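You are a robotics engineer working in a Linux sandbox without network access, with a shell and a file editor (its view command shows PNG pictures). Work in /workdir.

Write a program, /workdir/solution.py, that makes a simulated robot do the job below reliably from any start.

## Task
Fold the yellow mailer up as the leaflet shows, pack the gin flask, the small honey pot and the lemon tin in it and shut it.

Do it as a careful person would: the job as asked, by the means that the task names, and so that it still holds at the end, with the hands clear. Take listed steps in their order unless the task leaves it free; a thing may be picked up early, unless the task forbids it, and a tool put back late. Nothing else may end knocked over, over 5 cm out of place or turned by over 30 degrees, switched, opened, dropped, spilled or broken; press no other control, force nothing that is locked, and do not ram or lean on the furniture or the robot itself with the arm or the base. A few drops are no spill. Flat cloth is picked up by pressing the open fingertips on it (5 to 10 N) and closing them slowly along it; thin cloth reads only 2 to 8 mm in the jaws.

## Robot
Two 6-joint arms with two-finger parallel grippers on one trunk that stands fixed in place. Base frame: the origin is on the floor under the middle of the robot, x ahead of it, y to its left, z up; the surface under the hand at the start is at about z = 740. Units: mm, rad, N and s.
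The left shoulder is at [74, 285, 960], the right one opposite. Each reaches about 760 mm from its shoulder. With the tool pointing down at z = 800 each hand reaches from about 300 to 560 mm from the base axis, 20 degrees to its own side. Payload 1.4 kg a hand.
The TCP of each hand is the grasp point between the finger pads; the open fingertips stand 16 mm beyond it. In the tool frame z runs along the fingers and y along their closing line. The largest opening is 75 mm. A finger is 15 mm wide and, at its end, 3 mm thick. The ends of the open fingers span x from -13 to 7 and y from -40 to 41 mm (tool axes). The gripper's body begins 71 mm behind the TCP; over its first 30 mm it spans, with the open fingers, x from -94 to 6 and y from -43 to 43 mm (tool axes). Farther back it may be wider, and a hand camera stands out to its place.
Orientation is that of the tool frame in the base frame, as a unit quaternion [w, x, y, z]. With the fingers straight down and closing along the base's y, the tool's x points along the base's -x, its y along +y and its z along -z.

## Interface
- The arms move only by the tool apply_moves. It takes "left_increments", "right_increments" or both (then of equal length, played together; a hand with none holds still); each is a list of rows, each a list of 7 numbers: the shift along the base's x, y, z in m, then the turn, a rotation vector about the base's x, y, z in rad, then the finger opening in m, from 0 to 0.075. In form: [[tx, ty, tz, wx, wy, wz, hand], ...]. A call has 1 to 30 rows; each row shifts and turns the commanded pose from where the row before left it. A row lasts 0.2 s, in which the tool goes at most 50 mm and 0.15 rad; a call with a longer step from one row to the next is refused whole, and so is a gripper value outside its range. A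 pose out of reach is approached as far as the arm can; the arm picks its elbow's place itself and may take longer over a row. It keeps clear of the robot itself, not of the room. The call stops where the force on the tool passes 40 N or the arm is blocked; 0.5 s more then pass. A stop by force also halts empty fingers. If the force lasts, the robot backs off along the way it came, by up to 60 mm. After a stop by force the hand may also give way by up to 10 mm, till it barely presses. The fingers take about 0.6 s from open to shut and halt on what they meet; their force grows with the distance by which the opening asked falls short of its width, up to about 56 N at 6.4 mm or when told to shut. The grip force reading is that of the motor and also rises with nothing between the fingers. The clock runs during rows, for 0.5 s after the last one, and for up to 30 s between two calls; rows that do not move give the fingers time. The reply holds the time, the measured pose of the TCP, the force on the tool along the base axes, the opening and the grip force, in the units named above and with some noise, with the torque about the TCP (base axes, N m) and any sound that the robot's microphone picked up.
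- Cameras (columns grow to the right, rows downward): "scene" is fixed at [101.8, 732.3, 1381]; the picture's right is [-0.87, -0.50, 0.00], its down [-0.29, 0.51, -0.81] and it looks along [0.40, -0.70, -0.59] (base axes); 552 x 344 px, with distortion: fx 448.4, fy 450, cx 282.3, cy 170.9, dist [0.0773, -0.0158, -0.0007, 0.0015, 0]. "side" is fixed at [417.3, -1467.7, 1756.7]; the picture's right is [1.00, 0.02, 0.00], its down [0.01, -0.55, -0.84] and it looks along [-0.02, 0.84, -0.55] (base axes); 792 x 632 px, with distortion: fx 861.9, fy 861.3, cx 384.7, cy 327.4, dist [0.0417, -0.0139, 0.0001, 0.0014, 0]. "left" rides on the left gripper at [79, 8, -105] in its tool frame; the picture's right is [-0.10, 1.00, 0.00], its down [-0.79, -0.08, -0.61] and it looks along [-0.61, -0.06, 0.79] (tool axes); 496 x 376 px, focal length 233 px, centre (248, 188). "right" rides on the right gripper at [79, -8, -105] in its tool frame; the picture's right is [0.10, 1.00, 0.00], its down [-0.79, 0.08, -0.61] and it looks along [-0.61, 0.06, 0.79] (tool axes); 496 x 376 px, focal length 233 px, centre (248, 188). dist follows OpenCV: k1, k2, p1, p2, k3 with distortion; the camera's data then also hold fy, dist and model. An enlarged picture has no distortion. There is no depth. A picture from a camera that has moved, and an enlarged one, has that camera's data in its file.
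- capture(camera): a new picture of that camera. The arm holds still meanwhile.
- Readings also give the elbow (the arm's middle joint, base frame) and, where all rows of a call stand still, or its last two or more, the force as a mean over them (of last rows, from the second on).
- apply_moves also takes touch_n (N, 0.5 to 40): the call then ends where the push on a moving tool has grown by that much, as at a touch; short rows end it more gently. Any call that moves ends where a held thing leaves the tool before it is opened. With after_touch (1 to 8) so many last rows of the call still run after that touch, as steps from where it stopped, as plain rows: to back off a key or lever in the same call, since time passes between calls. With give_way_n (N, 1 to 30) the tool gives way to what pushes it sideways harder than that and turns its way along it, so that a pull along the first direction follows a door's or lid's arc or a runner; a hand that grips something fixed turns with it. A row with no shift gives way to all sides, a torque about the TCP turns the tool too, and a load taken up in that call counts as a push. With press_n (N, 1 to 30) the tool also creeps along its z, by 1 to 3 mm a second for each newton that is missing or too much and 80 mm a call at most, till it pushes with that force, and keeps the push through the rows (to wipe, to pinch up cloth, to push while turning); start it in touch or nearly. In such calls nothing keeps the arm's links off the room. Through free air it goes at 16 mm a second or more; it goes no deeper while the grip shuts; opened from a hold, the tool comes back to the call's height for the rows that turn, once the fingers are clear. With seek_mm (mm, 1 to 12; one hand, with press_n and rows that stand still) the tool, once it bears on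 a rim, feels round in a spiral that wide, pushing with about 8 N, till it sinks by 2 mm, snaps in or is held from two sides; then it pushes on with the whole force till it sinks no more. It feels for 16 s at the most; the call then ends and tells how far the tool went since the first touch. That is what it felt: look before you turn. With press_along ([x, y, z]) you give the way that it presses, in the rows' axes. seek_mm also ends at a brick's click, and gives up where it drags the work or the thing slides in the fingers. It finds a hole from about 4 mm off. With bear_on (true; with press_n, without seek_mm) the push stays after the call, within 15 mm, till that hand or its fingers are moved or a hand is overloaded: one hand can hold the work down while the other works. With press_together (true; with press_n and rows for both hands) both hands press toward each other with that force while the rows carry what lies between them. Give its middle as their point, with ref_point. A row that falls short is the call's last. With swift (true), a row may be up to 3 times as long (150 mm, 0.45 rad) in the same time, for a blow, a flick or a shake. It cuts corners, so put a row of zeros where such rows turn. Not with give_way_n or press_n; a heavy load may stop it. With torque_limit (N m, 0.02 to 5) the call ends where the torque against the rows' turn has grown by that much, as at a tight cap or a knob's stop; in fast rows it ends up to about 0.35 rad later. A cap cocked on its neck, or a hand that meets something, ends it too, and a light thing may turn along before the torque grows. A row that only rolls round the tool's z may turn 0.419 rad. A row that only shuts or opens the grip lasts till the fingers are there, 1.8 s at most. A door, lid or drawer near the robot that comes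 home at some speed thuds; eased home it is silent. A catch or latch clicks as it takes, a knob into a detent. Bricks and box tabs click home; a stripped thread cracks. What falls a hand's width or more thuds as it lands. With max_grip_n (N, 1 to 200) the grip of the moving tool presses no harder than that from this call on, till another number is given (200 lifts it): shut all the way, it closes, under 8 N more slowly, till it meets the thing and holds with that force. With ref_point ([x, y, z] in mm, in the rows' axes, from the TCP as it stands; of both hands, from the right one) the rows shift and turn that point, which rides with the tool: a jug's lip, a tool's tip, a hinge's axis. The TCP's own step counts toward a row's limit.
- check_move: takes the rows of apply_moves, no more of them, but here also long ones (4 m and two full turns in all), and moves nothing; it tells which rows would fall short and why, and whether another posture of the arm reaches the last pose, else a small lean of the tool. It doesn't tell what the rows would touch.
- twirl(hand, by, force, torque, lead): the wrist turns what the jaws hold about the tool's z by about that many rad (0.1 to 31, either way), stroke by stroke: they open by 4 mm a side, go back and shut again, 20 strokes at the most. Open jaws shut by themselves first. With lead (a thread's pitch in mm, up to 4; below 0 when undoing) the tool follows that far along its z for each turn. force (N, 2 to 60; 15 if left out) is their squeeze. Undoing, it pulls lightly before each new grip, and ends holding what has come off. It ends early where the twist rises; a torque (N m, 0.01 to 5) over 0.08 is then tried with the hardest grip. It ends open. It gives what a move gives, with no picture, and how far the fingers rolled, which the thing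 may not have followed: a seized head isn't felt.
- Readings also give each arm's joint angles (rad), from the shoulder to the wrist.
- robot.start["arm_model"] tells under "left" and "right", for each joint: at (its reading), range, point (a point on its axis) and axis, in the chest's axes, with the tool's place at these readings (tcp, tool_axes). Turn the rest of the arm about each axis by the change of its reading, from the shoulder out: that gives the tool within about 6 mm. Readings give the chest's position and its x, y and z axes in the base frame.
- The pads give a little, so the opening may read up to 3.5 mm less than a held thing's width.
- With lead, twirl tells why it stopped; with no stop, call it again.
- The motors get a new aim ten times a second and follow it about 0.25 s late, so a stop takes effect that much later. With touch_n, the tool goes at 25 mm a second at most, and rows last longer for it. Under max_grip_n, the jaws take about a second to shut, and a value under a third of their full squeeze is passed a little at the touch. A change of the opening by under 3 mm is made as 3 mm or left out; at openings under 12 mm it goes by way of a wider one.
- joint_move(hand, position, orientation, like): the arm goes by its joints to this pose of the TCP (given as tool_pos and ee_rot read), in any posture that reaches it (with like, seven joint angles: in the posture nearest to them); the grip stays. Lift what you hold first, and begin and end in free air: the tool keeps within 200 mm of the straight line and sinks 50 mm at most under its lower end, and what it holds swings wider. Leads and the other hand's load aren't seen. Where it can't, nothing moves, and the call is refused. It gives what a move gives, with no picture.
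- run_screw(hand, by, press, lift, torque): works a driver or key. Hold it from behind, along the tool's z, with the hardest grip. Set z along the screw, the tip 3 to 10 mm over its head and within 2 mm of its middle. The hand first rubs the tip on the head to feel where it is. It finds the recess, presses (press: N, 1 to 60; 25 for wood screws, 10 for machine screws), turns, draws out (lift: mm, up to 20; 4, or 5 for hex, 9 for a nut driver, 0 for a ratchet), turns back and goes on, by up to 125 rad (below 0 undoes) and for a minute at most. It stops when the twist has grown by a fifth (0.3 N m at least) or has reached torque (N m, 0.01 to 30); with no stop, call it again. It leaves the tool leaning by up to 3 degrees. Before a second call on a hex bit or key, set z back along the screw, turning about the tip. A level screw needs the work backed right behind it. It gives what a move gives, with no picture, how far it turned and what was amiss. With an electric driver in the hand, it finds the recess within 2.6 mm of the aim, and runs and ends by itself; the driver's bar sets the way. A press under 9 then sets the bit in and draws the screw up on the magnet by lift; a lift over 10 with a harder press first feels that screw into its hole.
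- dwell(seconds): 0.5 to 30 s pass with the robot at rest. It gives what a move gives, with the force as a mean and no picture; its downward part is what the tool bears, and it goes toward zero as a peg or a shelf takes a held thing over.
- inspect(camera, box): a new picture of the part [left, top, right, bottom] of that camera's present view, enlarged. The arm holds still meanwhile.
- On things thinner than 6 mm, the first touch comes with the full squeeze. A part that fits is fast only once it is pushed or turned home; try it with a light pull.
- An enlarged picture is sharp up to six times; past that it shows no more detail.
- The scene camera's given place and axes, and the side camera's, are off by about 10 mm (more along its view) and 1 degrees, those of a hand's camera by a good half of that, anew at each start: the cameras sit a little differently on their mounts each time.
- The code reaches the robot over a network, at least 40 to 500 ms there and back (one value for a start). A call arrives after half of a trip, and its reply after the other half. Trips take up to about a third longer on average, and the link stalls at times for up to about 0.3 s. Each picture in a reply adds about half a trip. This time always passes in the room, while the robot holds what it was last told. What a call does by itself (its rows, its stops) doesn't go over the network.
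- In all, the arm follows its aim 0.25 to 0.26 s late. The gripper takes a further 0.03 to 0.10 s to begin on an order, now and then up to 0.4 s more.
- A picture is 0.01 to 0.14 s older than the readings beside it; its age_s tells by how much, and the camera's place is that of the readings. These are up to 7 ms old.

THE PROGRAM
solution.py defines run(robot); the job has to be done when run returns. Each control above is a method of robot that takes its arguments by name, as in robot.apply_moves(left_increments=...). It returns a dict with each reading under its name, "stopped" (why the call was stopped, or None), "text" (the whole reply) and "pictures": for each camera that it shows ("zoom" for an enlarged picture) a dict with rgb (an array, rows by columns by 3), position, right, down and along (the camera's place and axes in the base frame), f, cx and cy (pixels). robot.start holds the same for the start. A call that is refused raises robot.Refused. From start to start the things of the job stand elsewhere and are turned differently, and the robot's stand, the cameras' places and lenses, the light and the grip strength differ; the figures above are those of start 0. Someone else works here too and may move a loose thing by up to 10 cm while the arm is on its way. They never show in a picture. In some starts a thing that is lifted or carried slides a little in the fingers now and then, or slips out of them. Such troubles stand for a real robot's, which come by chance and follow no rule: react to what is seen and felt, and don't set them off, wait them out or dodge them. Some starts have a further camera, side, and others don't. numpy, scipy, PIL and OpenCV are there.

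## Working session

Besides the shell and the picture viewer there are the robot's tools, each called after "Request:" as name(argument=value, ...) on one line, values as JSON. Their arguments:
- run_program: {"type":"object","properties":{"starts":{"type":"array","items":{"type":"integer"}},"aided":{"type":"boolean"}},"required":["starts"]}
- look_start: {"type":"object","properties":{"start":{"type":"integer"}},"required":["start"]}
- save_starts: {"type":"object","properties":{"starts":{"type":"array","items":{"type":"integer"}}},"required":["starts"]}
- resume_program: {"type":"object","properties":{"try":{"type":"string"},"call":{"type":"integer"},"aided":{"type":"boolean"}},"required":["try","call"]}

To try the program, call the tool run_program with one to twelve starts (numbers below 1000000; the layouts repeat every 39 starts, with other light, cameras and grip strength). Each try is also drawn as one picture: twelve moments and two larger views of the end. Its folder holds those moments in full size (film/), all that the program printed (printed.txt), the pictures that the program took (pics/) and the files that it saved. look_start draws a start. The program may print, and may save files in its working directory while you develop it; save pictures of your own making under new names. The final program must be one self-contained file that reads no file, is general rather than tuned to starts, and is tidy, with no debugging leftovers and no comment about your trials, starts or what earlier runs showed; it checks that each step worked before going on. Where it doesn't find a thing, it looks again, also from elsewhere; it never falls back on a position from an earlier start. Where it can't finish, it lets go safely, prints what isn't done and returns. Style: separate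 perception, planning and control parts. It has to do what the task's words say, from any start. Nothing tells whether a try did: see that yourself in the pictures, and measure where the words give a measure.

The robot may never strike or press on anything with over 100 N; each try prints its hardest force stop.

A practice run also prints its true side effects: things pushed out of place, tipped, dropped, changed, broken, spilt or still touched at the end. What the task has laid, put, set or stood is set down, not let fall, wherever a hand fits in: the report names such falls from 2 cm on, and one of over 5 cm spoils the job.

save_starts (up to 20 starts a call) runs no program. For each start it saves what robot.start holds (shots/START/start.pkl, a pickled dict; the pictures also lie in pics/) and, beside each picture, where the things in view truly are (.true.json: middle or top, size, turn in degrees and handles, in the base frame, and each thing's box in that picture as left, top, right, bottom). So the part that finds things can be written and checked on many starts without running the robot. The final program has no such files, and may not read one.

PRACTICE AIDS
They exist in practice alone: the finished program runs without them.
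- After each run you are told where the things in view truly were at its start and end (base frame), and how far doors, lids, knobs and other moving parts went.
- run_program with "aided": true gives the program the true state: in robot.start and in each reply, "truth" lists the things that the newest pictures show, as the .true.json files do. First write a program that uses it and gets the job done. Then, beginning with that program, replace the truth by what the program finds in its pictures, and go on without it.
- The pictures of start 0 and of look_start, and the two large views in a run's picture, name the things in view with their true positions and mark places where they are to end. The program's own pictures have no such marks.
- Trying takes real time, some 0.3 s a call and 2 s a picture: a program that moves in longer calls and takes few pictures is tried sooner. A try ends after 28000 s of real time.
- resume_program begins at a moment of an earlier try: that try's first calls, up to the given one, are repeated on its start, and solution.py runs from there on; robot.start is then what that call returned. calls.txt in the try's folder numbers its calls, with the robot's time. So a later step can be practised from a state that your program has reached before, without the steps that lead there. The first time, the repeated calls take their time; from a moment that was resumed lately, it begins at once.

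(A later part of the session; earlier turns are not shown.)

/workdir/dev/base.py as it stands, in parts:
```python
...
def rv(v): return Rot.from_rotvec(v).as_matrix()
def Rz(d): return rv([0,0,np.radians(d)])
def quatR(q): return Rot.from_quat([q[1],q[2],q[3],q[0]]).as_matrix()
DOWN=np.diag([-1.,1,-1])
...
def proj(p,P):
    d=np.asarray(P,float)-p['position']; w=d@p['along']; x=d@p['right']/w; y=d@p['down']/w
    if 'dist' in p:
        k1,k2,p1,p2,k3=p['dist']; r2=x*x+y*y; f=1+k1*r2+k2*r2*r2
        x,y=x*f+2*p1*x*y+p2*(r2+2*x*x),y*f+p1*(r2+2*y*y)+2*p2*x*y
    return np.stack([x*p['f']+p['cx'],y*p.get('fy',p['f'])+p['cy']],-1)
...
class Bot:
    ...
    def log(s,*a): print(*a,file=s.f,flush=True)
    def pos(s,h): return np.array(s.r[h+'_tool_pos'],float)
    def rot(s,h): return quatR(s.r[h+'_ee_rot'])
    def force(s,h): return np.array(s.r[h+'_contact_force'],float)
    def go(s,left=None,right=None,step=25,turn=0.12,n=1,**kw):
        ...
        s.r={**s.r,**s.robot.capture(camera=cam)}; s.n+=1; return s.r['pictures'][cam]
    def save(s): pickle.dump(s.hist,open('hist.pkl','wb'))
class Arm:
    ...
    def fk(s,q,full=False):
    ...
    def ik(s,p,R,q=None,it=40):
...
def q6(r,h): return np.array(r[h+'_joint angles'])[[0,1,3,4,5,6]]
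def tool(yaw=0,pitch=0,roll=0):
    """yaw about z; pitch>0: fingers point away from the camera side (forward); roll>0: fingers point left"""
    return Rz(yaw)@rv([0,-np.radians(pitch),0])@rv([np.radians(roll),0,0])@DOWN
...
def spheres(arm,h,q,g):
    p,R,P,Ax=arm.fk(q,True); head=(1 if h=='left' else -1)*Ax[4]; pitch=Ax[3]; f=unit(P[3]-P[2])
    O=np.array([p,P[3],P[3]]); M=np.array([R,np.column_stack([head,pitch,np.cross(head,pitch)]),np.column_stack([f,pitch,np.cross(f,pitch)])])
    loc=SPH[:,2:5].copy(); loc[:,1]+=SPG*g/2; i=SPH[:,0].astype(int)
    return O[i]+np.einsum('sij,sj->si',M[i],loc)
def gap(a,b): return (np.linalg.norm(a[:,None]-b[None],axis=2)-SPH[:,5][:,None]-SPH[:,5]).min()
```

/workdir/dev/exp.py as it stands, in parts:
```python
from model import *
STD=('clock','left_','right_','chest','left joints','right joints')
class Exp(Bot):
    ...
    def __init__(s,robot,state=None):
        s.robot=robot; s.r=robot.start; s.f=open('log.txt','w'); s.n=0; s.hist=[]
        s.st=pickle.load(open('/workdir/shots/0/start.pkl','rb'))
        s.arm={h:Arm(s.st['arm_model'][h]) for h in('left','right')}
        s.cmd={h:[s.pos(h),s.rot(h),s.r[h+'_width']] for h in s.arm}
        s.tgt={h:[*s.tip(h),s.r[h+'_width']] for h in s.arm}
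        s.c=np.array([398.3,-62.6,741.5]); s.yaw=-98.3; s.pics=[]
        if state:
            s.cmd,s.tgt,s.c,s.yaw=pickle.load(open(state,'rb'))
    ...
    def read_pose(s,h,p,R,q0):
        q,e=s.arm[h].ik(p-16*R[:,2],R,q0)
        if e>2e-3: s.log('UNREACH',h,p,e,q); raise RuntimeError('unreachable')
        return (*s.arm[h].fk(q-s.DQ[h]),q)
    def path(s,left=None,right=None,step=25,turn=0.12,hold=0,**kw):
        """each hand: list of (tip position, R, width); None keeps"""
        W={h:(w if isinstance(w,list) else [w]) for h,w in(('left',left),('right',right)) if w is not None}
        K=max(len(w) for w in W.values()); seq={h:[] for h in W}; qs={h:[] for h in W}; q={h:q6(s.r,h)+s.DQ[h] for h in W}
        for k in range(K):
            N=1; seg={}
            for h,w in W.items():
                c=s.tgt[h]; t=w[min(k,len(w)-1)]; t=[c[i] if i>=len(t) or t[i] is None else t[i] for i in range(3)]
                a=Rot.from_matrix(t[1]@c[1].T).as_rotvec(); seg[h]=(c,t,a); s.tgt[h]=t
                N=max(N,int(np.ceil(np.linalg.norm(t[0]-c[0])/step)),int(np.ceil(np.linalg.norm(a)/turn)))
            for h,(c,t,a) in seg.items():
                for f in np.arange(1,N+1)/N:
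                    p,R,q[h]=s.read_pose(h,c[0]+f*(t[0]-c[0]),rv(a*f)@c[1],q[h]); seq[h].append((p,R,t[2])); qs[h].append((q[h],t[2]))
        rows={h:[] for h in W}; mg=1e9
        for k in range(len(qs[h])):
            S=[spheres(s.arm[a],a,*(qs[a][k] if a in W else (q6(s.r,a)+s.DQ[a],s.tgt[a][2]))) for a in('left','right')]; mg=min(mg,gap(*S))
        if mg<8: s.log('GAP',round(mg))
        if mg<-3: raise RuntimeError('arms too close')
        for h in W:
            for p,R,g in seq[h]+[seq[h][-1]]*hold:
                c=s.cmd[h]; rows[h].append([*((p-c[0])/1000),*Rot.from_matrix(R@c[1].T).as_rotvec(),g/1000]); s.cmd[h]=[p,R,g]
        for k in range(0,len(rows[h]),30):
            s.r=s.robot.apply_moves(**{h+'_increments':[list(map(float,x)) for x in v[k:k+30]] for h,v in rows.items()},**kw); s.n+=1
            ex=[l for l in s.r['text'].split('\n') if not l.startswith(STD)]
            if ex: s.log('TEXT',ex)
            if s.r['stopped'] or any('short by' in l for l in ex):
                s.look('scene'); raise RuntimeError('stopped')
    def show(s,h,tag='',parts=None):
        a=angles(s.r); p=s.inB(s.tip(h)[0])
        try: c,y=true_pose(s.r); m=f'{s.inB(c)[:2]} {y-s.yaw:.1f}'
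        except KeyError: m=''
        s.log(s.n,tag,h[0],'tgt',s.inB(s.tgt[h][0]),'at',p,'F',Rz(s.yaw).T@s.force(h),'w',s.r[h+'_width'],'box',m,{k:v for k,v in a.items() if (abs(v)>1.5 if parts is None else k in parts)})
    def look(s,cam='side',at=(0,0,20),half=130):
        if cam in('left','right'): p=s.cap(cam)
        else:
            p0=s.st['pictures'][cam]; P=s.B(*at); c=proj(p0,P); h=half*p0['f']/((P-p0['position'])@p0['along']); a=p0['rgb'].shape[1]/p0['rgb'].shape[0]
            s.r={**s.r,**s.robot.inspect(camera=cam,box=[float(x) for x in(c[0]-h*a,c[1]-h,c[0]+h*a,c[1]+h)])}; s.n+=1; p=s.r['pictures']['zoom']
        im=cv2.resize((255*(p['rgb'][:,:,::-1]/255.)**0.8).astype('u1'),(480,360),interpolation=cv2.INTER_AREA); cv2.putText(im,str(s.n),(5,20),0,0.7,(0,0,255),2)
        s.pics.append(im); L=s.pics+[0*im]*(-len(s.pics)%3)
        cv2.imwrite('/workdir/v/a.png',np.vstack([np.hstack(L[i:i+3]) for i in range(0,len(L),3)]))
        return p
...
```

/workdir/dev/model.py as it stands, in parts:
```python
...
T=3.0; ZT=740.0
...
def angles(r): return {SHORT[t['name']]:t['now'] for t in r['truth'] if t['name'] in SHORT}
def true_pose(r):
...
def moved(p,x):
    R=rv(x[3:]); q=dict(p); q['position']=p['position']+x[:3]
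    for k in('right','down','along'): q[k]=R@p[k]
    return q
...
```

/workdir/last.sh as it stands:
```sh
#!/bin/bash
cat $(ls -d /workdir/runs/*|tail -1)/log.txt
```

```bash
cd /workdir
cat > dev/ctl.py <<'E'
from model import *
STD=('clock','left_','right_','chest','left joints','right joints')
KP=np.array([80,80,80,20,10,10.]); LAG=np.array([5,13,10,8,6,5])*1e-3
class W:
    """waypoint; unset fields keep their value"""
    def __init__(s,p=None,R=None,w=None,F=None,at=None): s.p=p;s.R=R;s.w=w;s.F=F;s.at=at
class Exp:
    DQ={'right':np.radians([-1.3,-0.8,1.5,-1,-2.8,0.4]),'left':np.radians([-0.1,-1,2.1,-3,-1.3,-0.1])}
    def __init__(s,robot,state=None):
        s.robot=robot; s.r=robot.start; s.f=open('log.txt','w'); s.n=0; s.hist=[]; s.pics=[]
        s.st=pickle.load(open('/workdir/shots/0/start.pkl','rb'))
        s.arm={h:Arm(s.st['arm_model'][h]) for h in('left','right')}
        s.c=np.array([398.3,-62.6,741.5]); s.yaw=-98.3; s.A={}
        if state: s.cmd,s.tgt,s.c,s.yaw,s.slack,s.r,s.A,s.qt=pickle.load(open('/workdir/runs/'+state+'.pkl','rb'))
        else:
            s.cmd={h:s.read(h) for h in s.arm}; s.slack={h:np.zeros(6) for h in s.arm}; s.qt={h:s.q(h)+s.DQ[h] for h in s.arm}
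            s.tgt={h:W(*s.tip(h),s.r[h+'_width'],np.zeros(3)) for h in s.arm}
    def log(s,*a): print(*a,file=s.f,flush=True)
    def mark(s,name):
        pickle.dump((s.cmd,s.tgt,s.c,s.yaw,s.slack,{k:v for k,v in s.r.items() if k!='pictures'},s.A,s.qt),open(name+'.pkl','wb')); s.log('MARK',name,'call',s.n)
    def read(s,h): return np.array(s.r[h+'_tool_pos'],float),quatR(s.r[h+'_ee_rot'])
    def q(s,h): return s.arm[h].ik(*s.read(h),q6(s.r,h))[0]
    def tip(s,h,at=(0,0,16)):
        p,R=s.arm[h].fk(s.q(h)+s.DQ[h]); return p+R@at,R
    def B(s,*p): return s.c+Rz(s.yaw)@np.array(p,float)
    def V(s,*p): return Rz(s.yaw)@np.array(p,float)
    def inB(s,p): return Rz(s.yaw).T@(p-s.c)
    def RB(s,*a): return Rz(s.yaw+90)@tool(*a)
    def low(s,R,w):
        """tool point: lowest corner of the lower finger"""
        return np.array([5*-np.sign(R[2,0])*min(1,abs(R[2,0])*10),-np.sign(R[2,1])*w/2,16])
    def path(s,left=None,right=None,step=25,turn=0.11,hold=0,**kw):
        P={h:(w if isinstance(w,list) else [w]) for h,w in(('left',left),('right',right)) if w is not None}
        seq={h:[] for h in P}; qs={h:[] for h in P}
        for k in range(max(len(w) for w in P.values())):
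            N=1; seg={}
            for h,ws in P.items():
                c=s.tgt[h]; t=ws[min(k,len(ws)-1)]; R=c.R if t.R is None else t.R
                p=c.p if t.p is None else t.p if t.at is None else t.p-R@(np.array(t.at)-[0,0,16])
                t=W(p,R,c.w if t.w is None else t.w,c.F if t.F is None else np.array(t.F,float))
                a=Rot.from_matrix(t.R@c.R.T).as_rotvec(); seg[h]=(c,t,a); s.tgt[h]=t
                N=max(N,int(np.ceil(max(np.linalg.norm(t.p-c.p)/step,np.linalg.norm(a)/turn,np.linalg.norm(t.F-c.F)/5))))
            for h,(c,t,a) in seg.items():
                A=s.arm[h]
                for f in np.arange(1,N+1)/N:
                    R=rv(a*f)@c.R; p=c.p+f*(t.p-c.p); q,err=A.ik(p-16*R[:,2],R,s.qt[h])
                    if err>2e-3: s.log('UNREACH',h,s.inB(p),err,np.degrees(q)); raise RuntimeError('unreachable')
                    s.slack[h]=np.clip(s.slack[h]+(q-s.qt[h])/0.002,-1,1); s.qt[h]=q
                    _,_,O,X=A.fk(q,True); tau=np.cross(X,p-O)@(c.F+f*(t.F-c.F))/1000
                    qc=q+LAG*s.slack[h]+tau/KP
                    seq[h].append((*A.fk(qc-s.DQ[h]),t.w)); qs[h].append((q,t.w))
        mg=1e9
        for k in range(len(qs[h])):
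            mg=min(mg,gap(*[spheres(s.arm[a],a,*(qs[a][k] if a in P else (s.qt[a],s.tgt[a].w))) for a in('left','right')]))
        if mg<10: s.log('GAP',round(mg))
        if mg<-3: raise RuntimeError('arms too close')
        rows={h:[] for h in P}
        for h in P:
            for p,R,g in seq[h]+[seq[h][-1]]*hold:
                c=s.cmd[h]; rows[h].append([*((p-c[0])/1000),*Rot.from_matrix(R@c[1].T).as_rotvec(),g/1000]); s.cmd[h]=(p,R)
        X=np.hstack([rows[h] for h in P]); out=[]
        for x in X:
            x=x.reshape(-1,7).copy(); n=int(max(np.linalg.norm(x[:,:3],axis=1).max()/0.049,np.linalg.norm(x[:,3:6],axis=1).max()/0.148))+1
            x[:,:6]/=n; out+=[x]*n
        for k in range(0,len(out),30):
            s.r=s.robot.apply_moves(**{h+'_increments':[x[i].tolist() for x in out[k:k+30]] for i,h in enumerate(P)},**kw); s.n+=1
            ex=[l for l in s.r['text'].split('\n') if not l.startswith(STD)]
            if ex: s.log('TEXT',ex)
            s.A.update(angles(s.r))
            if s.r['stopped'] or any('short by' in l for l in ex):
                s.look('side'); raise RuntimeError('stopped')
        for h in P: s.hist.append((h,s.cmd[h],s.tgt[h].F,s.qt[h]-s.DQ[h],{k:v for k,v in s.r.items() if k.startswith(h)}))
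        pickle.dump(s.hist,open('hist.pkl','wb'))
    def here(s,h):
        """take the measured pose as the planned one"""
        s.tgt[h].p,s.tgt[h].R=s.tip(h); s.qt[h]=s.q(h)+s.DQ[h]
    def show(s,h,tag='',parts=None,at=(0,0,16)):
        a=angles(s.r); p=s.inB(s.tip(h,at)[0]); t=s.tgt[h]
        try: c,y=true_pose(s.r); m=f'{s.inB(c)[:2]} {y-s.yaw:.1f}'
        except KeyError: m=''
        s.log(s.n,tag,h[0],'to',s.inB(t.p+t.R@(np.array(at)-[0,0,16])),'at',p,'F',(Rz(s.yaw).T@s.r[h+'_contact_force']).round(),'w',s.r[h+'_width'],'box',m,' '.join(f'{k}={v}' for k,v in a.items() if (abs(v)>1.5 if parts is None else k in parts)))
    def look(s,cam='side',at=(0,0,20),half=130):
        if cam in('left','right'): r=s.robot.capture(camera=cam); p=r['pictures'][cam]
        elif half is None: r=s.robot.capture(camera=cam); p=r['pictures'][cam]
        else:
            p0=s.st['pictures'][cam]; P=s.B(*at); c=proj(p0,P); h=half*p0['f']/((P-p0['position'])@p0['along']); a=p0['rgb'].shape[1]/p0['rgb'].shape[0]
            r=s.robot.inspect(camera=cam,box=[float(x) for x in(c[0]-h*a,c[1]-h,c[0]+h*a,c[1]+h)]); p=r['pictures']['zoom']
        s.r={**s.r,**r}; s.n+=1; s.A.update(angles(s.r))
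        im=cv2.resize((255*(p['rgb'][:,:,::-1]/255.)**0.8).astype('u1'),(440,330),interpolation=cv2.INTER_AREA); cv2.putText(im,str(s.n),(5,20),0,0.7,(0,0,255),2)
        s.pics.append(im); L=s.pics+[0*im]*(-len(s.pics)%3)
        cv2.imwrite('/workdir/v/a.png',np.vstack([np.hstack(L[i:i+3]) for i in range(0,len(L),3)]))
        return p
    def sync(s):
        c,y=true_pose(s.r); s.c=c; s.yaw=y
def guard(f):
    def run(robot):
        try: f(robot)
        except RuntimeError as x: print('ERR',x)
    return run
E
cat > solution.py <<'E'
import sys; sys.path.insert(0,'/workdir/dev')
from ctl import *
@guard
def run(robot):
    e=Exp(robot); B=e.B; V=e.V
    e.path(left=W(B(-260,-60,200),DOWN,0))
    for (x,y,R) in((50,-150,e.RB(90,25,-15)),(250,20,e.RB(0,15,15)),(170,150,e.RB(30,30,20))):
        a=e.low(R,0); h='right'
        e.path(right=W(B(x,y,50),R,0,at=a)); e.show(h,at=a)
        e.path(right=W(B(x,y,-1.5),at=a),step=12); e.show(h,at=a)
        for F in((0,0,-8),(0,0,-18),(8,0,-18),(-8,0,-18),(0,8,-18),(0,-8,-18),(0,0,0)):
            e.path(right=W(F=V(*F)),hold=3); e.show(h,F,at=a)
        e.path(right=W(B(x,y,60)))
E
cat > /tmp/r.py <<'E'
import sys,glob; sys.path.insert(0,'/workdir/dev')
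from model import *
st=pickle.load(open('shots/0/start.pkl','rb')); D=pickle.load(open(sorted(glob.glob('runs/*/hist.pkl'))[-1],'rb'))
E=[];T=[]
for h,c,F,qt,r in D:
    if np.linalg.norm(F)<5: continue
    A=Arm(st['arm_model'][h]); q,_=A.ik(np.array(r[h+'_tool_pos']),quatR(r[h+'_ee_rot']),q6(r,h)); qc,_=A.ik(c[0],c[1],q); p,R,O,X=A.fk(q,True)
    E.append(qc-q); T.append(-np.cross(X,p+16*R[:,2]-O)@r[h+'_contact_force']/1000)
E=np.array(E);T=np.array(T)
for i in range(6):
    k,b=np.polyfit(E[:,i],T[:,i],1); print(i,'kp %.1f b %.2f res %.2f sd %.2f'%(k,b,np.std(T[:,i]-k*E[:,i]-b),np.std(T[:,i])))
E
```

```text
(no output)
```

Request:
run_program(starts=[0], aided=true)

```text
start 0: the program ran to its end; ended at 6 s after 3 calls; force stops 0; side effects: none; picture: runs/024_start0/film.png
truly, at the start (base frame, mm): yellow mailer middle [398.0, -63.0, 741.0], turned -98.0 degrees; gin flask middle [425.0, 259.0, 751.0], turned 180.0 degrees; yellow mailer inside top [402.0, -63.0, 743.0], turned -98.0 degrees; small honey pot middle [303.0, -439.0, 756.0], turned 156.0 degrees; lemon tin middle [421.0, -387.0, 749.0], turned 136.0 degrees; yellow mailer left front ear middle [334.0, 62.0, 741.0], turned to -0.0 degrees (shut 90.0, open 0.0); yellow mailer front wall middle [317.0, -50.0, 741.0], turned to 0.0 degrees (shut 90.0, open 0.0); yellow mailer left outer wall middle [416.0, 59.0, 741.0], turned to -0.0 degrees (shut 90.0, open 0.0); yellow mailer left wall top middle [421.0, 91.0, 741.0], turned to 0.0 degrees (shut 90.0, open 0.0); yellow mailer right inner wall middle [371.0, -247.0, 741.0], turned to 0.0 degrees (shut 90.0, open 0.0); yellow mailer right wall top middle [376.0, -216.0, 741.0], turned to 0.0 degrees (shut 90.0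, open 0.0); yellow mailer right front ear middle [301.0, -163.0, 741.0], turned to -0.0 degrees (shut 90.0, open 0.0); yellow mailer right outer wall middle [381.0, -184.0, 741.0], turned to -0.0 degrees (shut 90.0, open 0.0); yellow mailer left inner wall middle [426.0, 122.0, 741.0], turned to 0.0 degrees (shut 90.0, open 0.0); yellow mailer left back ear middle [496.0, 38.0, 741.0], turned to 0.0 degrees (shut 90.0, open 0.0); yellow mailer right back ear middle [463.0, -187.0, 741.0], turned to 0.0 degrees (shut 90.0, open 0.0)
truly, at the end (base frame, mm): yellow mailer middle [398.0, -63.0, 741.0], turned -98.0 degrees; gin flask middle [425.0, 259.0, 751.0], turned 180.0 degrees; yellow mailer inside top [402.0, -63.0, 743.0], turned -98.0 degrees; small honey pot middle [303.0, -439.0, 756.0], turned 156.0 degrees; lemon tin middle [421.0, -387.0, 749.0], turned 136.0 degrees; yellow mailer right front ear middle [301.0, -163.0, 741.0], turned to -0.0 degrees (shut 90.0, open 0.0); yellow mailer front wall middle [317.0, -50.0, 741.0], turned to 0.0 degrees (shut 90.0, open 0.0); yellow mailer right outer wall middle [381.0, -184.0, 741.0], turned to -0.0 degrees (shut 90.0, open 0.0); yellow mailer right wall top middle [376.0, -216.0, 741.0], turned to 0.0 degrees (shut 90.0, open 0.0); yellow mailer left front ear middle [334.0, 62.0, 741.0], turned to -0.0 degrees (shut 90.0, open 0.0); yellow mailer right inner wall middle [371.0, -247.0, 741.0], turned to 0.0 degrees (shut 90.0, open 0.0); yellow mailer left inner wall middle [426.0, 122.0, 741.0], turned to 0.0 degrees (shut 90.0, open 0.0); yellow mailer left outer wall middle [416.0, 59.0, 741.0], turned to -0.0 degrees (shut 90.0, open 0.0); yellow mailer right back ear middle [463.0, -187.0, 741.0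], turned to 0.0 degrees (shut 90.0, open 0.0); yellow mailer left wall top middle [421.0, 91.0, 741.0], turned to 0.0 degrees (shut 90.0, open 0.0); yellow mailer back wall middle [481.0, -75.0, 741.0], turned to -0.0 degrees (shut 90.0, open 0.0)
truly, parts that move: yellow mailer left front ear turns from 90 (shut) to 0 (open) degrees: -0 at the start, -0 to -0 on the way, -0 at the end; yellow mailer front wall turns from 90 (shut) to 0 (open) degrees: 0 at the start, 0 to 0 on the way, 0 at the end; yellow mailer left outer wall turns from 90 (shut) to 0 (open) degrees: -0 at the start, -0 to -0 on the way, -0 at the end; yellow mailer left wall top turns from 90 (shut) to 0 (open) degrees: 0 at the start, 0 to 0 on the way, 0 at the end; yellow mailer right inner wall turns from 90 (shut) to 0 (open) degrees: 0 at the start, 0 to 0 on the way, 0 at the end; yellow mailer right wall top turns from 90 (shut) to 0 (open) degrees: 0 at the start, 0 to 0 on the way, 0 at the end; yellow mailer right front ear turns from 90 (shut) to 0 (open) degrees: -0 at the start, -0 to -0 on the way, -0 at the end; yellow mailer right outer wall turns from 90 (shut) to 0 (open) degrees: -0 at the start, -0 to -0 on the way, -0 at the end
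ERR stopped
```

```bash
cd /workdir; ./last.sh | sed 's/ w 0.*//' ; python3 /tmp/r.py
```

```text
TEXT ["right hand out of reach, approached as far as the arm can: row 14 (row 14: the arm would meet the robot's body; short by 15.0 mm and 0.07 rad)"]Traceback (most recent call last):
  File "/tmp/r.py", line 11, in <module>
    k,b=np.polyfit(E[:,i],T[:,i],1); print(i,'kp %.1f b %.2f res %.2f sd %.2f'%(k,b,np.std(T[:,i]-k*E[:,i]-b),np.std(T[:,i])))
                   ~^^^^^
IndexError: too many indices for array: array is 1-dimensional, but 2 were indexed
```

```bash
cd /workdir
cat > solution.py <<'E'
import sys; sys.path.insert(0,'/workdir/dev')
from ctl import *
@guard
def run(robot):
    e=Exp(robot); B=e.B; V=e.V
    e.path(left=W(B(-260,-60,200),DOWN,0))
    for (x,y,R,z) in((50,-90,e.RB(90,25,-15),1.5),(240,20,e.RB(0,15,15),-1.5),(170,150,e.RB(30,30,20),-1.5)):
        a=e.low(R,0); h='right'
        e.path(right=W(B(x,y,50),R,0,at=a)); e.show(h,at=a)
        e.path(right=W(B(x,y,z),at=a),step=12); e.show(h,at=a)
        for F in((0,0,-8),(0,0,-18),(8,0,-18),(-8,0,-18),(0,8,-18),(0,-8,-18),(0,0,0)):
            e.path(right=W(F=V(*F)),hold=3); e.show(h,F,at=a)
        e.path(right=W(B(x,y,60)))
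E
```

```text
(no output)
```

Request:
run_program(starts=[0], aided=true)

```text
start 0: the program ran to its end; ended at 58 s after 31 calls; force stops 0; side effects: none; picture: runs/025_start0/film.png
truly, at the start (base frame, mm): yellow mailer middle [398.0, -63.0, 741.0], turned -98.0 degrees; gin flask middle [425.0, 259.0, 751.0], turned 180.0 degrees; yellow mailer inside top [402.0, -63.0, 743.0], turned -98.0 degrees; small honey pot middle [303.0, -439.0, 756.0], turned 156.0 degrees; lemon tin middle [421.0, -387.0, 749.0], turned 136.0 degrees; yellow mailer left front ear middle [334.0, 62.0, 741.0], turned to -0.0 degrees (shut 90.0, open 0.0); yellow mailer front wall middle [317.0, -50.0, 741.0], turned to 0.0 degrees (shut 90.0, open 0.0); yellow mailer left outer wall middle [416.0, 59.0, 741.0], turned to -0.0 degrees (shut 90.0, open 0.0); yellow mailer left wall top middle [421.0, 91.0, 741.0], turned to 0.0 degrees (shut 90.0, open 0.0); yellow mailer right inner wall middle [371.0, -247.0, 741.0], turned to 0.0 degrees (shut 90.0, open 0.0); yellow mailer right wall top middle [376.0, -216.0, 741.0], turned to 0.0 degrees (shut 90.0, open 0.0); yellow mailer right front ear middle [301.0, -163.0, 741.0], turned to -0.0 degrees (shut 90.0, open 0.0); yellow mailer right outer wall middle [381.0, -184.0, 741.0], turned to -0.0 degrees (shut 90.0, open 0.0); yellow mailer left inner wall middle [426.0, 122.0, 741.0], turned to 0.0 degrees (shut 90.0, open 0.0); yellow mailer left back ear middle [496.0, 38.0, 741.0], turned to 0.0 degrees (shut 90.0, open 0.0); yellow mailer right back ear middle [463.0, -187.0, 741.0], turned to 0.0 degrees (shut 90.0, open 0.0)
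truly, at the end (base frame, mm): yellow mailer middle [399.0, -62.0, 742.0], turned -98.0 degrees; gin flask middle [425.0, 259.0, 751.0], turned 180.0 degrees; yellow mailer inside top [403.0, -63.0, 743.0], turned -98.0 degrees; small honey pot middle [303.0, -439.0, 756.0], turned 156.0 degrees; lemon tin middle [421.0, -387.0, 749.0], turned 136.0 degrees; yellow mailer right lid wing middle [547.0, -188.0, 742.0], turned to 0.0 degrees (shut 90.0, open 0.0); yellow mailer right back ear middle [463.0, -187.0, 742.0], turned to 0.0 degrees (shut 90.0, open 0.0); yellow mailer right inner wall middle [371.0, -247.0, 742.0], turned to -0.0 degrees (shut 90.0, open 0.0); yellow mailer right wall top middle [376.0, -216.0, 742.0], turned to -0.0 degrees (shut 90.0, open 0.0); yellow mailer right outer wall middle [381.0, -184.0, 742.0], turned to 0.0 degrees (shut 90.0, open 0.0); yellow mailer lid middle [561.0, -86.0, 742.0], turned to -0.0 degrees (shut 90.0, open 0.0); yellow mailer back wall middle [481.0, -74.0, 742.0], turned to 0.0 degrees (shut 90.0, open 0.0); yellow mailer tuck flap middle [638.0, -98.0, 741.0], turned to 0.0 degrees (shut 90.0, open 0.0); yellow mailer left inner wall middle [426.0, 122.0, 742.0], turned to -0.0 degrees (shut 90.0, open 0.0); yellow mailer right front ear middle [301.0, -163.0, 742.0], turned to 0.1 degrees (shut 90.0, open 0.0); yellow mailer left wall top middle [421.0, 91.0, 742.0], turned to -0.0 degrees (shut 90.0, open 0.0)
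truly, parts that move: yellow mailer left front ear turns from 90 (shut) to 0 (open) degrees: -0 at the start, -0 to -0 on the way, -0 at the end; yellow mailer front wall turns from 90 (shut) to 0 (open) degrees: 0 at the start, 0 to 0 on the way, -0 at the end; yellow mailer left outer wall turns from 90 (shut) to 0 (open) degrees: -0 at the start, -0 to -0 on the way, -0 at the end; yellow mailer left wall top turns from 90 (shut) to 0 (open) degrees: 0 at the start, 0 to 0 on the way, -0 at the end; yellow mailer right inner wall turns from 90 (shut) to 0 (open) degrees: 0 at the start, 0 to 0 on the way, -0 at the end; yellow mailer right wall top turns from 90 (shut) to 0 (open) degrees: 0 at the start, 0 to 0 on the way, -0 at the end; yellow mailer right front ear turns from 90 (shut) to 0 (open) degrees: -0 at the start, -0 to 0.1 on the way, 0.1 at the end; yellow mailer right outer wall turns from 90 (shut) to 0 (open) degrees: -0 at the start, -0 to -0 on the way, 0 at the end
```

```bash
cd /workdir; ./last.sh | sed 's/ w 0.*//' ; python3 /tmp/r.py
```

```text
2  r to [ 50. -90.  50.] at [ 52.4 -91.8  47.7] F [0. 0. 1.]
3  r to [ 50.  -90.    1.5] at [ 53.  -92.8   1.8] F [ 2. -1.  9.]
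4 (0, 0, -8) r to [ 50.  -90.    1.5] at [ 53.1 -94.1   1.2] F [ 3. -3. 18.]
5 (0, 0, -18) r to [ 50.  -90.    1.5] at [ 54.9 -95.3  -0.6] F [ 4. -4. 26.]
6 (8, 0, -18) r to [ 50.  -90.    1.5] at [ 61.9 -98.5  -4.5] F [-1. -5. 28.]
7 (-8, 0, -18) r to [ 50.  -90.    1.5] at [ 51.5 -95.4   1. ] F [12. -3. 23.]
8 (0, 8, -18) r to [ 50.  -90.    1.5] at [ 55.5 -92.    0.9] F [ 2. -8. 23.]
9 (0, -8, -18) r to [ 50.  -90.    1.5] at [  57.7 -101.7   -4.3] F [ 4.  2. 27.]
10 (0, 0, 0) r to [ 50.  -90.    1.5] at [ 53.  -92.9   1.8] F [ 5. -3.  9.]
12  r to [240.  20.  50.] at [240.4  20.   48.7] F [-0. -6.  1.]
13  r to [240.   20.   -1.5] at [240.9  17.9  -2.7] F [ 0. -1.  5.]
14 (0, 0, -8) r to [240.   20.   -1.5] at [241.4  17.4  -3.4] F [-1. -2. 11.]
15 (0, 0, -18) r to [240.   20.   -1.5] at [241.1  16.5  -4.4] F [ 1.  0. 23.]
16 (8, 0, -18) r to [240.   20.   -1.5] at [244.2  15.9  -4.6] F [-7.  0. 20.]
17 (-8, 0, -18) r to [240.   20.   -1.5] at [237.   16.4  -3.7] F [ 8.  0. 20.]
18 (0, 8, -18) r to [240.   20.   -1.5] at [242.9  18.3  -4.1] F [-0. -9. 16.]
19 (0, -8, -18) r to [240.   20.   -1.5] at [239.3  10.2  -5.7] F [ 1.  5. 26.]
20 (0, 0, 0) r to [240.   20.   -1.5] at [239.5  17.8  -2.7] F [ 0. -1.  4.]
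22  r to [170. 150.  50.] at [169.8 150.   50.3] F [ 1. -8.  0.]
23  r to [170.  150.   -1.5] at [170.3 148.4  -1.5] F [ 1. -2.  4.]
24 (0, 0, -8) r to [170.  150.   -1.5] at [171.2 147.4  -3.7] F [ 2. -0. 10.]
25 (0, 0, -18) r to [170.  150.   -1.5] at [171.5 146.   -5.5] F [ 0. -0. 21.]
26 (8, 0, -18) r to [170.  150.   -1.5] at [176.3 146.4  -6.1] F [-6. -3. 20.]
27 (-8, 0, -18) r to [170.  150.   -1.5] at [167.5 145.8  -4.6] F [ 8. -2. 20.]
28 (0, 8, -18) r to [170.  150.   -1.5] at [174.4 148.1  -5.1] F [  2. -10.  18.]
29 (0, -8, -18) r to [170.  150.   -1.5] at [170.3 140.4  -7.5] F [ 2.  4. 24.]
30 (0, 0, 0) r to [170.  150.   -1.5] at [169.5 148.1  -2.3] F [ 3. -1.  4.]
0 kp 81.4 b -0.03 res 0.35 sd 1.59
1 kp 90.6 b -1.11 res 0.65 sd 2.20
2 kp 91.7 b -0.50 res 0.63 sd 2.20
3 kp 15.8 b -0.18 res 0.37 sd 1.06
4 kp 10.0 b -0.11 res 0.18 sd 0.98
5 kp 9.8 b 0.01 res 0.05 sd 0.23
```

```bash
cd /workdir
sed -i 's/KP=np.array(\[80,80,80,20,10,10.\])/KP=np.array([80,80,80,12,10,10.])/' dev/ctl.py
cat > solution.py <<'E'
import sys; sys.path.insert(0,'/workdir/dev')
from ctl import *
@guard
def run(robot):
    e=Exp(robot); B=e.B; V=e.V; P=['front']; X=40
    R=e.RB(90,15,-15); w=24; a=e.low(R,w)
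    e.path(left=W(B(-40,25,100),e.RB(-90,25,0),60),right=W(B(X,-120,100),R,w,at=a))
    e.path(left=[W(B(-40,25,4)),W(F=V(0,0,-14))],step=20); e.show('left'); e.mark('held')
    e.path(right=W(B(X,-120,-0.5),at=a),step=15); e.show('right',at=a)
    e.path(right=W(B(X,-110,-0.5),at=a,F=V(0,5,0)),step=4); e.show('right',at=a)
    def arc(t,r,f=0,at=a): t=np.radians(t); u=np.array([0,-np.cos(t),np.sin(t)]); return W(B(X,-54,0)+V(*u)*r,F=-V(*u)*f,at=at)
    for t in(5,15,30,45,60):
        e.path(right=arc(t,57,4),step=6); e.show('right',t,P,at=a)
    e.look('right')
    e.path(right=arc(50,85)); e.show('right','back',P,at=a)
    e.mark('scooped')
    if angles(e.r)['front']<10: return
    R=e.RB(90,25,-25); a=(0,0,16)
    e.path(right=[W(B(X,-122,10),R,0),W(B(X,-100,8))],step=10); e.show('right','under',P)
    last=15
    for top in (60,80,95,110,125):
        e.path(right=[arc(t,42,0,a) for t in np.linspace(last,top,5)],step=8); e.show('right',top,P)
        if top>100: e.look('right')
        e.path(right=[arc(t,42,0,a) for t in np.linspace(top,top-55,4)],step=10); e.show('right','back',P); last=top-55
    e.path(right=W(),hold=25); e.show('right','wait',P)
    e.look('side',(0,-60,30),110)
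    e.mark('end')
E
```

```text
(no output)
```

Request:
run_program(starts=[0], aided=true)

```text
start 0: the program ran to its end; ended at 16 s after 11 calls; force stops 0; side effects: kit box is still touched; picture: runs/026_start0/film.png
truly, at the start (base frame, mm): yellow mailer middle [398.0, -63.0, 741.0], turned -98.0 degrees; gin flask middle [425.0, 259.0, 751.0], turned 180.0 degrees; yellow mailer inside top [402.0, -63.0, 743.0], turned -98.0 degrees; small honey pot middle [303.0, -439.0, 756.0], turned 156.0 degrees; lemon tin middle [421.0, -387.0, 749.0], turned 136.0 degrees; yellow mailer left front ear middle [334.0, 62.0, 741.0], turned to -0.0 degrees (shut 90.0, open 0.0); yellow mailer front wall middle [317.0, -50.0, 741.0], turned to 0.0 degrees (shut 90.0, open 0.0); yellow mailer left outer wall middle [416.0, 59.0, 741.0], turned to -0.0 degrees (shut 90.0, open 0.0); yellow mailer left wall top middle [421.0, 91.0, 741.0], turned to 0.0 degrees (shut 90.0, open 0.0); yellow mailer right inner wall middle [371.0, -247.0, 741.0], turned to 0.0 degrees (shut 90.0, open 0.0); yellow mailer right wall top middle [376.0, -216.0, 741.0], turned to 0.0 degrees (shut 90.0, open 0.0); yellow mailer right front ear middle [301.0, -163.0, 741.0], turned to -0.0 degrees (shut 90.0, open 0.0); yellow mailer right outer wall middle [381.0, -184.0, 741.0], turned to -0.0 degrees (shut 90.0, open 0.0); yellow mailer left inner wall middle [426.0, 122.0, 741.0], turned to 0.0 degrees (shut 90.0, open 0.0); yellow mailer left back ear middle [496.0, 38.0, 741.0], turned to 0.0 degrees (shut 90.0, open 0.0); yellow mailer right back ear middle [463.0, -187.0, 741.0], turned to 0.0 degrees (shut 90.0, open 0.0)
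truly, at the end (base frame, mm): yellow mailer middle [399.0, -63.0, 741.0], turned -98.0 degrees; gin flask middle [425.0, 259.0, 751.0], turned 180.0 degrees; yellow mailer inside top [403.0, -63.0, 743.0], turned -98.0 degrees; small honey pot middle [303.0, -439.0, 756.0], turned 156.0 degrees; lemon tin middle [421.0, -387.0, 749.0], turned 136.0 degrees; yellow mailer left outer wall middle [417.0, 59.0, 742.0], turned to 0.0 degrees (shut 90.0, open 0.0); yellow mailer back wall middle [481.0, -75.0, 742.0], turned to 0.0 degrees (shut 90.0, open 0.0); yellow mailer left back ear middle [496.0, 38.0, 742.0], turned to 0.0 degrees (shut 90.0, open 0.0); yellow mailer front wall middle [317.0, -51.0, 742.0], turned to -0.0 degrees (shut 90.0, open 0.0); yellow mailer left wall top middle [421.0, 91.0, 742.0], turned to -0.0 degrees (shut 90.0, open 0.0); yellow mailer right front ear middle [302.0, -163.0, 742.0], turned to 0.0 degrees (shut 90.0, open 0.0); yellow mailer left front ear middle [334.0, 62.0, 742.0], turned to 0.0 degrees (shut 90.0, open 0.0); yellow mailer left inner wall middle [426.0, 122.0, 742.0], turned to -0.0 degrees (shut 90.0, open 0.0); yellow mailer lid middle [562.0, -86.0, 742.0], turned to -0.0 degrees (shut 90.0, open 0.0); yellow mailer right outer wall middle [381.0, -184.0, 742.0], turned to 0.0 degrees (shut 90.0, open 0.0); yellow mailer left lid wing middle [577.0, 16.0, 742.0], turned to 0.0 degrees (shut 90.0, open 0.0)
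truly, parts that move: yellow mailer left front ear turns from 90 (shut) to 0 (open) degrees: -0 at the start, -0 to -0 on the way, 0 at the end; yellow mailer front wall turns from 90 (shut) to 0 (open) degrees: 0 at the start, 0 to 0 on the way, -0 at the end; yellow mailer left outer wall turns from 90 (shut) to 0 (open) degrees: -0 at the start, -0 to -0 on the way, 0 at the end; yellow mailer left wall top turns from 90 (shut) to 0 (open) degrees: 0 at the start, 0 to 0 on the way, -0 at the end; yellow mailer right inner wall turns from 90 (shut) to 0 (open) degrees: 0 at the start, 0 to 0 on the way, 0 at the end; yellow mailer right wall top turns from 90 (shut) to 0 (open) degrees: 0 at the start, 0 to 0 on the way, -0 at the end; yellow mailer right front ear turns from 90 (shut) to 0 (open) degrees: -0 at the start, -0 to -0 on the way, 0 at the end; yellow mailer right outer wall turns from 90 (shut) to 0 (open) degrees: -0 at the start, -0 to -0 on the way, 0 at the end
```

```bash
cd /workdir; ./last.sh
```

```text
2  l to [-40.  25.   4.] at [-44.8  20.7   0.2] F [ 2.  2. 16.] w 59.8 box [ 0.4 -0.2] 0.2 
MARK held call 2
3  r to [  40.  -120.    -0.5] at [  42.1 -122.7   -0.1] F [ 2. -1.  8.] w 24.2 box [ 0.4 -0.2] 0.2 
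4  r to [  40.  -110.    -0.5] at [ 36.7 -88.8   7.3] F [ 1. -2.  1.] w 24.2 box [0.3 0.8] 0.2 
5 5 r to [  40.  -110.8    5. ] at [ 34.5 -88.7  12.9] F [-1.  3. -4.] w 24.2 box [0.3 0.8] 0.2 front=-0.0
6 15 r to [  40.  -109.1   14.8] at [ 36.3 -87.8  22.1] F [ 3. -2. -1.] w 24.2 box [0.3 0.8] 0.2 front=-0.0
7 30 r to [  40.  -103.4   28.5] at [ 38.7 -87.7  31.7] F [-1. -0. -5.] w 24.2 box [0.3 0.8] 0.2 front=-0.0
8 45 r to [ 40.  -94.3  40.3] at [ 41.3 -84.3  40.6] F [-0.  0. -3.] w 24.2 box [0.3 0.8] 0.2 front=-0.0
9 60 r to [ 40.  -82.5  49.4] at [ 45.  -78.7  46.5] F [-1. -1. -2.] w 24.2 box [0.3 0.8] 0.2 front=-0.0
11 back r to [  40.  -108.6   65.1] at [  41.  -107.8   64.2] F [-4.  4. -2.] w 24.2 box [0.3 0.8] 0.2 front=-0.0
MARK scooped call 11
```

```bash
cd /workdir; python3 - <<'E'
s=open('dev/ctl.py').read()
s=s.replace("qc=q+LAG*s.slack[h]+tau/KP","k=s.slack[h]; qc=q+np.where(k>0,s.lag[h][0],s.lag[h][1])*k+tau/KP")
s=s.replace("s.c=np.array([398.3,-62.6,741.5]);","s.lag={h:np.array([LAG,LAG]) for h in s.arm}; s.c=np.array([398.3,-62.6,741.5]);")
s=s.replace("    def here(s,h):",'''    def settle(s,h,tol=1.2,n=3):
        for _ in range(n):
            q=s.q(h); err=np.linalg.norm(s.tip(h)[0]-s.tgt[h].p); s.errs=getattr(s,'errs',[])+[round(float(err),1)]
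            if err<tol: break
            d=s.arm[h].ik(*s.cmd[h],q)[0]-q; k=s.slack[h]
            for i,m in enumerate((k>0.9,k<-0.9)): s.lag[h][i][m]=np.clip((d*np.sign(k))[m],0.2*LAG[m],2.5*LAG[m])
            s.qt[h]=q+s.DQ[h]; s.path(**{h:W()})
        s.log('  settle',s.errs,round(float(np.linalg.norm(s.tip(h)[0]-s.tgt[h].p)),1)); s.errs=[]
    def here(s,h):''')
open('dev/ctl.py','w').write(s)
s=open('solution.py').read()
a=s.index("    e.path(right=W(B(X,-120,-0.5)"); b=s.index("    def arc(")
s=s[:a]+'''    e.path(right=W(B(X,-116,7),at=a),step=15); e.settle('right'); e.show('right',at=a)
    e.path(right=[W(B(X,-116,-1),at=a),W(F=V(0,0,-6))],step=4); e.show('right',at=a); e.look('right')
    e.path(right=W(B(X,-111,-1),at=a,F=V(0,6,-6)),step=2); e.show('right',at=a)
    for f in(4,2,0): e.path(right=W(F=V(0,6,-f))); e.show('right',f,at=a)
'''+s[b:]
s=s.replace("arc(t,57,4)","arc(t,57,5)").replace("in(5,15,30","in(3,8,15,30")
open('solution.py','w').write(s)
E
```

```text
(no output)
```

Request:
run_program(starts=[0], aided=true)

```text
start 0: the program ran to its end; ended at 23 s after 19 calls; force stops 0; side effects: kit box is still touched; picture: runs/027_start0/film.png
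truly, at the start (base frame, mm): yellow mailer middle [398.0, -63.0, 741.0], turned -98.0 degrees; gin flask middle [425.0, 259.0, 751.0], turned 180.0 degrees; yellow mailer inside top [402.0, -63.0, 743.0], turned -98.0 degrees; small honey pot middle [303.0, -439.0, 756.0], turned 156.0 degrees; lemon tin middle [421.0, -387.0, 749.0], turned 136.0 degrees; yellow mailer left front ear middle [334.0, 62.0, 741.0], turned to -0.0 degrees (shut 90.0, open 0.0); yellow mailer front wall middle [317.0, -50.0, 741.0], turned to 0.0 degrees (shut 90.0, open 0.0); yellow mailer left outer wall middle [416.0, 59.0, 741.0], turned to -0.0 degrees (shut 90.0, open 0.0); yellow mailer left wall top middle [421.0, 91.0, 741.0], turned to 0.0 degrees (shut 90.0, open 0.0); yellow mailer right inner wall middle [371.0, -247.0, 741.0], turned to 0.0 degrees (shut 90.0, open 0.0); yellow mailer right wall top middle [376.0, -216.0, 741.0], turned to 0.0 degrees (shut 90.0, open 0.0); yellow mailer right front ear middle [301.0, -163.0, 741.0], turned to -0.0 degrees (shut 90.0, open 0.0); yellow mailer right outer wall middle [381.0, -184.0, 741.0], turned to -0.0 degrees (shut 90.0, open 0.0); yellow mailer left inner wall middle [426.0, 122.0, 741.0], turned to 0.0 degrees (shut 90.0, open 0.0); yellow mailer left back ear middle [496.0, 38.0, 741.0], turned to 0.0 degrees (shut 90.0, open 0.0); yellow mailer right back ear middle [463.0, -187.0, 741.0], turned to 0.0 degrees (shut 90.0, open 0.0)
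truly, at the end (base frame, mm): yellow mailer middle [399.0, -63.0, 741.0], turned -98.0 degrees; gin flask middle [425.0, 259.0, 751.0], turned 180.0 degrees; yellow mailer inside top [403.0, -63.0, 743.0], turned -98.0 degrees; small honey pot middle [303.0, -439.0, 756.0], turned 156.0 degrees; lemon tin middle [421.0, -387.0, 749.0], turned 136.0 degrees; yellow mailer left outer wall middle [416.0, 58.0, 742.0], turned to 0.0 degrees (shut 90.0, open 0.0); yellow mailer back wall middle [481.0, -75.0, 741.0], turned to 0.0 degrees (shut 90.0, open 0.0); yellow mailer left back ear middle [496.0, 38.0, 742.0], turned to 0.0 degrees (shut 90.0, open 0.0); yellow mailer front wall middle [317.0, -51.0, 742.0], turned to 0.5 degrees (shut 90.0, open 0.0); yellow mailer left wall top middle [421.0, 91.0, 742.0], turned to -0.0 degrees (shut 90.0, open 0.0); yellow mailer right front ear middle [302.0, -164.0, 742.0], turned to -0.0 degrees (shut 90.0, open 0.0); yellow mailer left front ear middle [334.0, 61.0, 742.0], turned to 0.0 degrees (shut 90.0, open 0.0); yellow mailer left inner wall middle [425.0, 122.0, 742.0], turned to -0.0 degrees (shut 90.0, open 0.0); yellow mailer lid middle [562.0, -86.0, 742.0], turned to -0.0 degrees (shut 90.0, open 0.0); yellow mailer left lid wing middle [577.0, 16.0, 741.0], turned to 0.0 degrees (shut 90.0, open 0.0); yellow mailer right outer wall middle [382.0, -184.0, 742.0], turned to 0.0 degrees (shut 90.0, open 0.0)
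truly, parts that move: yellow mailer left front ear turns from 90 (shut) to 0 (open) degrees: -0 at the start, -0 to -0 on the way, 0 at the end; yellow mailer front wall turns from 90 (shut) to 0 (open) degrees: 0 at the start, 0 to 2.6 on the way, 0.5 at the end; yellow mailer left outer wall turns from 90 (shut) to 0 (open) degrees: -0 at the start, -0 to -0 on the way, 0 at the end; yellow mailer left wall top turns from 90 (shut) to 0 (open) degrees: 0 at the start, 0 to 0 on the way, -0 at the end; yellow mailer right inner wall turns from 90 (shut) to 0 (open) degrees: 0 at the start, 0 to 0 on the way, 0 at the end; yellow mailer right wall top turns from 90 (shut) to 0 (open) degrees: 0 at the start, 0 to 0 on the way, -0 at the end; yellow mailer right front ear turns from 90 (shut) to 0 (open) degrees: -0 at the start, -0 to -0 on the way, -0 at the end; yellow mailer right outer wall turns from 90 (shut) to 0 (open) degrees: -0 at the start, -0 to -0 on the way, 0 at the end
```

```bash
cd /workdir; ./last.sh
```

```text
2  l to [-40.  25.   4.] at [-44.8  20.4   0.1] F [-0. -3. 15.] w 60.0 box [ 0.4 -0.2] 0.2 
MARK held call 2
  settle [3.6, 2.2, 0.9] 0.9
5  r to [  40. -116.    7.] at [  39.3 -115.7    7.5] F [-0.  1. -4.] w 24.2 box [0.3 0.8] 0.2 
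6  r to [  40. -116.   -1.] at [  40.1 -116.8   -0.4] F [0. 0. 8.] w 23.9 box [0.3 0.8] 0.2 
8  r to [  40. -111.   -1.] at [  42.2 -108.3    0.1] F [  3. -10.   6.] w 24.6 box [0.3 0.8] 0.2 
9 4 r to [  40. -111.   -1.] at [  42.1 -108.1    0.3] F [ 1. -6.  5.] w 24.6 box [0.3 0.8] 0.2 
10 2 r to [  40. -111.   -1.] at [  41.8 -108.     0.6] F [ 4. -7.  2.] w 24.6 box [0.3 0.8] 0.2 
11 0 r to [  40. -111.   -1.] at [  42.  -107.4    0.7] F [ 1. -7. -0.] w 24.6 box [0.3 0.8] 0.2 
12 3 r to [  40.  -110.9    3. ] at [  41.9 -107.3    3.2] F [-2. -3. -5.] w 24.6 box [0.3 0.8] 0.3 front=2.6
13 8 r to [  40.  -110.4    7.9] at [ 40.3 -96.3  10.7] F [ 0. -2. -4.] w 24.2 box [0.3 0.8] 0.3 front=0.5
14 15 r to [  40.  -109.1   14.8] at [ 34.2 -84.   23.8] F [ 0. -1. -3.] w 24.2 box [0.3 0.8] 0.3 front=0.5
15 30 r to [  40.  -103.4   28.5] at [ 38.4 -83.8  34.3] F [-1. -1. -4.] w 24.2 box [0.3 0.8] 0.3 front=0.5
16 45 r to [ 40.  -94.3  40.3] at [ 41.7 -82.2  42.1] F [ 1. -2. -3.] w 24.2 box [0.3 0.8] 0.3 front=0.5
17 60 r to [ 40.  -82.5  49.4] at [ 44.8 -78.2  46.9] F [ 0. -1. -2.] w 24.2 box [0.3 0.8] 0.3 front=0.5
19 back r to [  40.  -108.6   65.1] at [  39.4 -108.    66.7] F [-5.  3. -1.] w 24.2 box [0.3 0.8] 0.3 front=0.5
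MARK scooped call 19
```

```bash
cd /workdir; cat > solution.py <<'E'
import sys; sys.path.insert(0,'/workdir/dev')
from ctl import *
@guard
def run(robot):
    e=Exp(robot); B=e.B; V=e.V; P=['front']; X=45
    R=e.RB(90,15,-15); w=24; a=e.low(R,w)
    e.path(left=W(B(-45,25,100),e.RB(-90,35,0),70),right=W(B(X,-120,100),R,w,at=a))
    e.path(left=[W(B(-45,25,4)),W(F=V(0,0,-20))],step=20); e.show('left'); e.mark('held')
    def arc(t,r,f=0): t=np.radians(t); u=np.array([0,-np.cos(t),np.sin(t)]); return W(B(X,-54,0)+V(*u)*r,F=-V(*u)*f,at=a)
    for pitch,roll,F in((15,15,10),(0,15,6),(0,15,10),(0,6,10),(15,6,10),(0,25,10),(15,25,10),(25,15,10)):
        w=30 if roll>10 else 44; R=e.RB(90,pitch,-roll); a=e.low(R,w); e.sync()
        if roll<10: pass
        e.path(right=[W(B(X,-125,25),R,w,at=a,F=(0,0,0)),W(B(X,-116,7),at=a)],step=15); e.settle('right')
        e.path(right=[W(B(X,-116,-1),at=a),W(F=V(0,0,-6)),W(B(X,-111,-1),at=a,F=V(0,F*0.7,-6)),W(F=V(0,F,-3)),W(F=V(0,F,0))],step=3); e.show('right',(pitch,roll,F),at=a)
        out=[]
        for t in(6,12,20):
            e.path(right=arc(t,57,F),step=3); out+=[angles(e.r)['front'],e.r['right_contact_force'][0]]
        e.path(right=W(),hold=10); out.append(angles(e.r)['front'])
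        e.log('     ->',out)
        e.path(right=arc(15,75)); e.A={}
E
```

```text
(no output)
```

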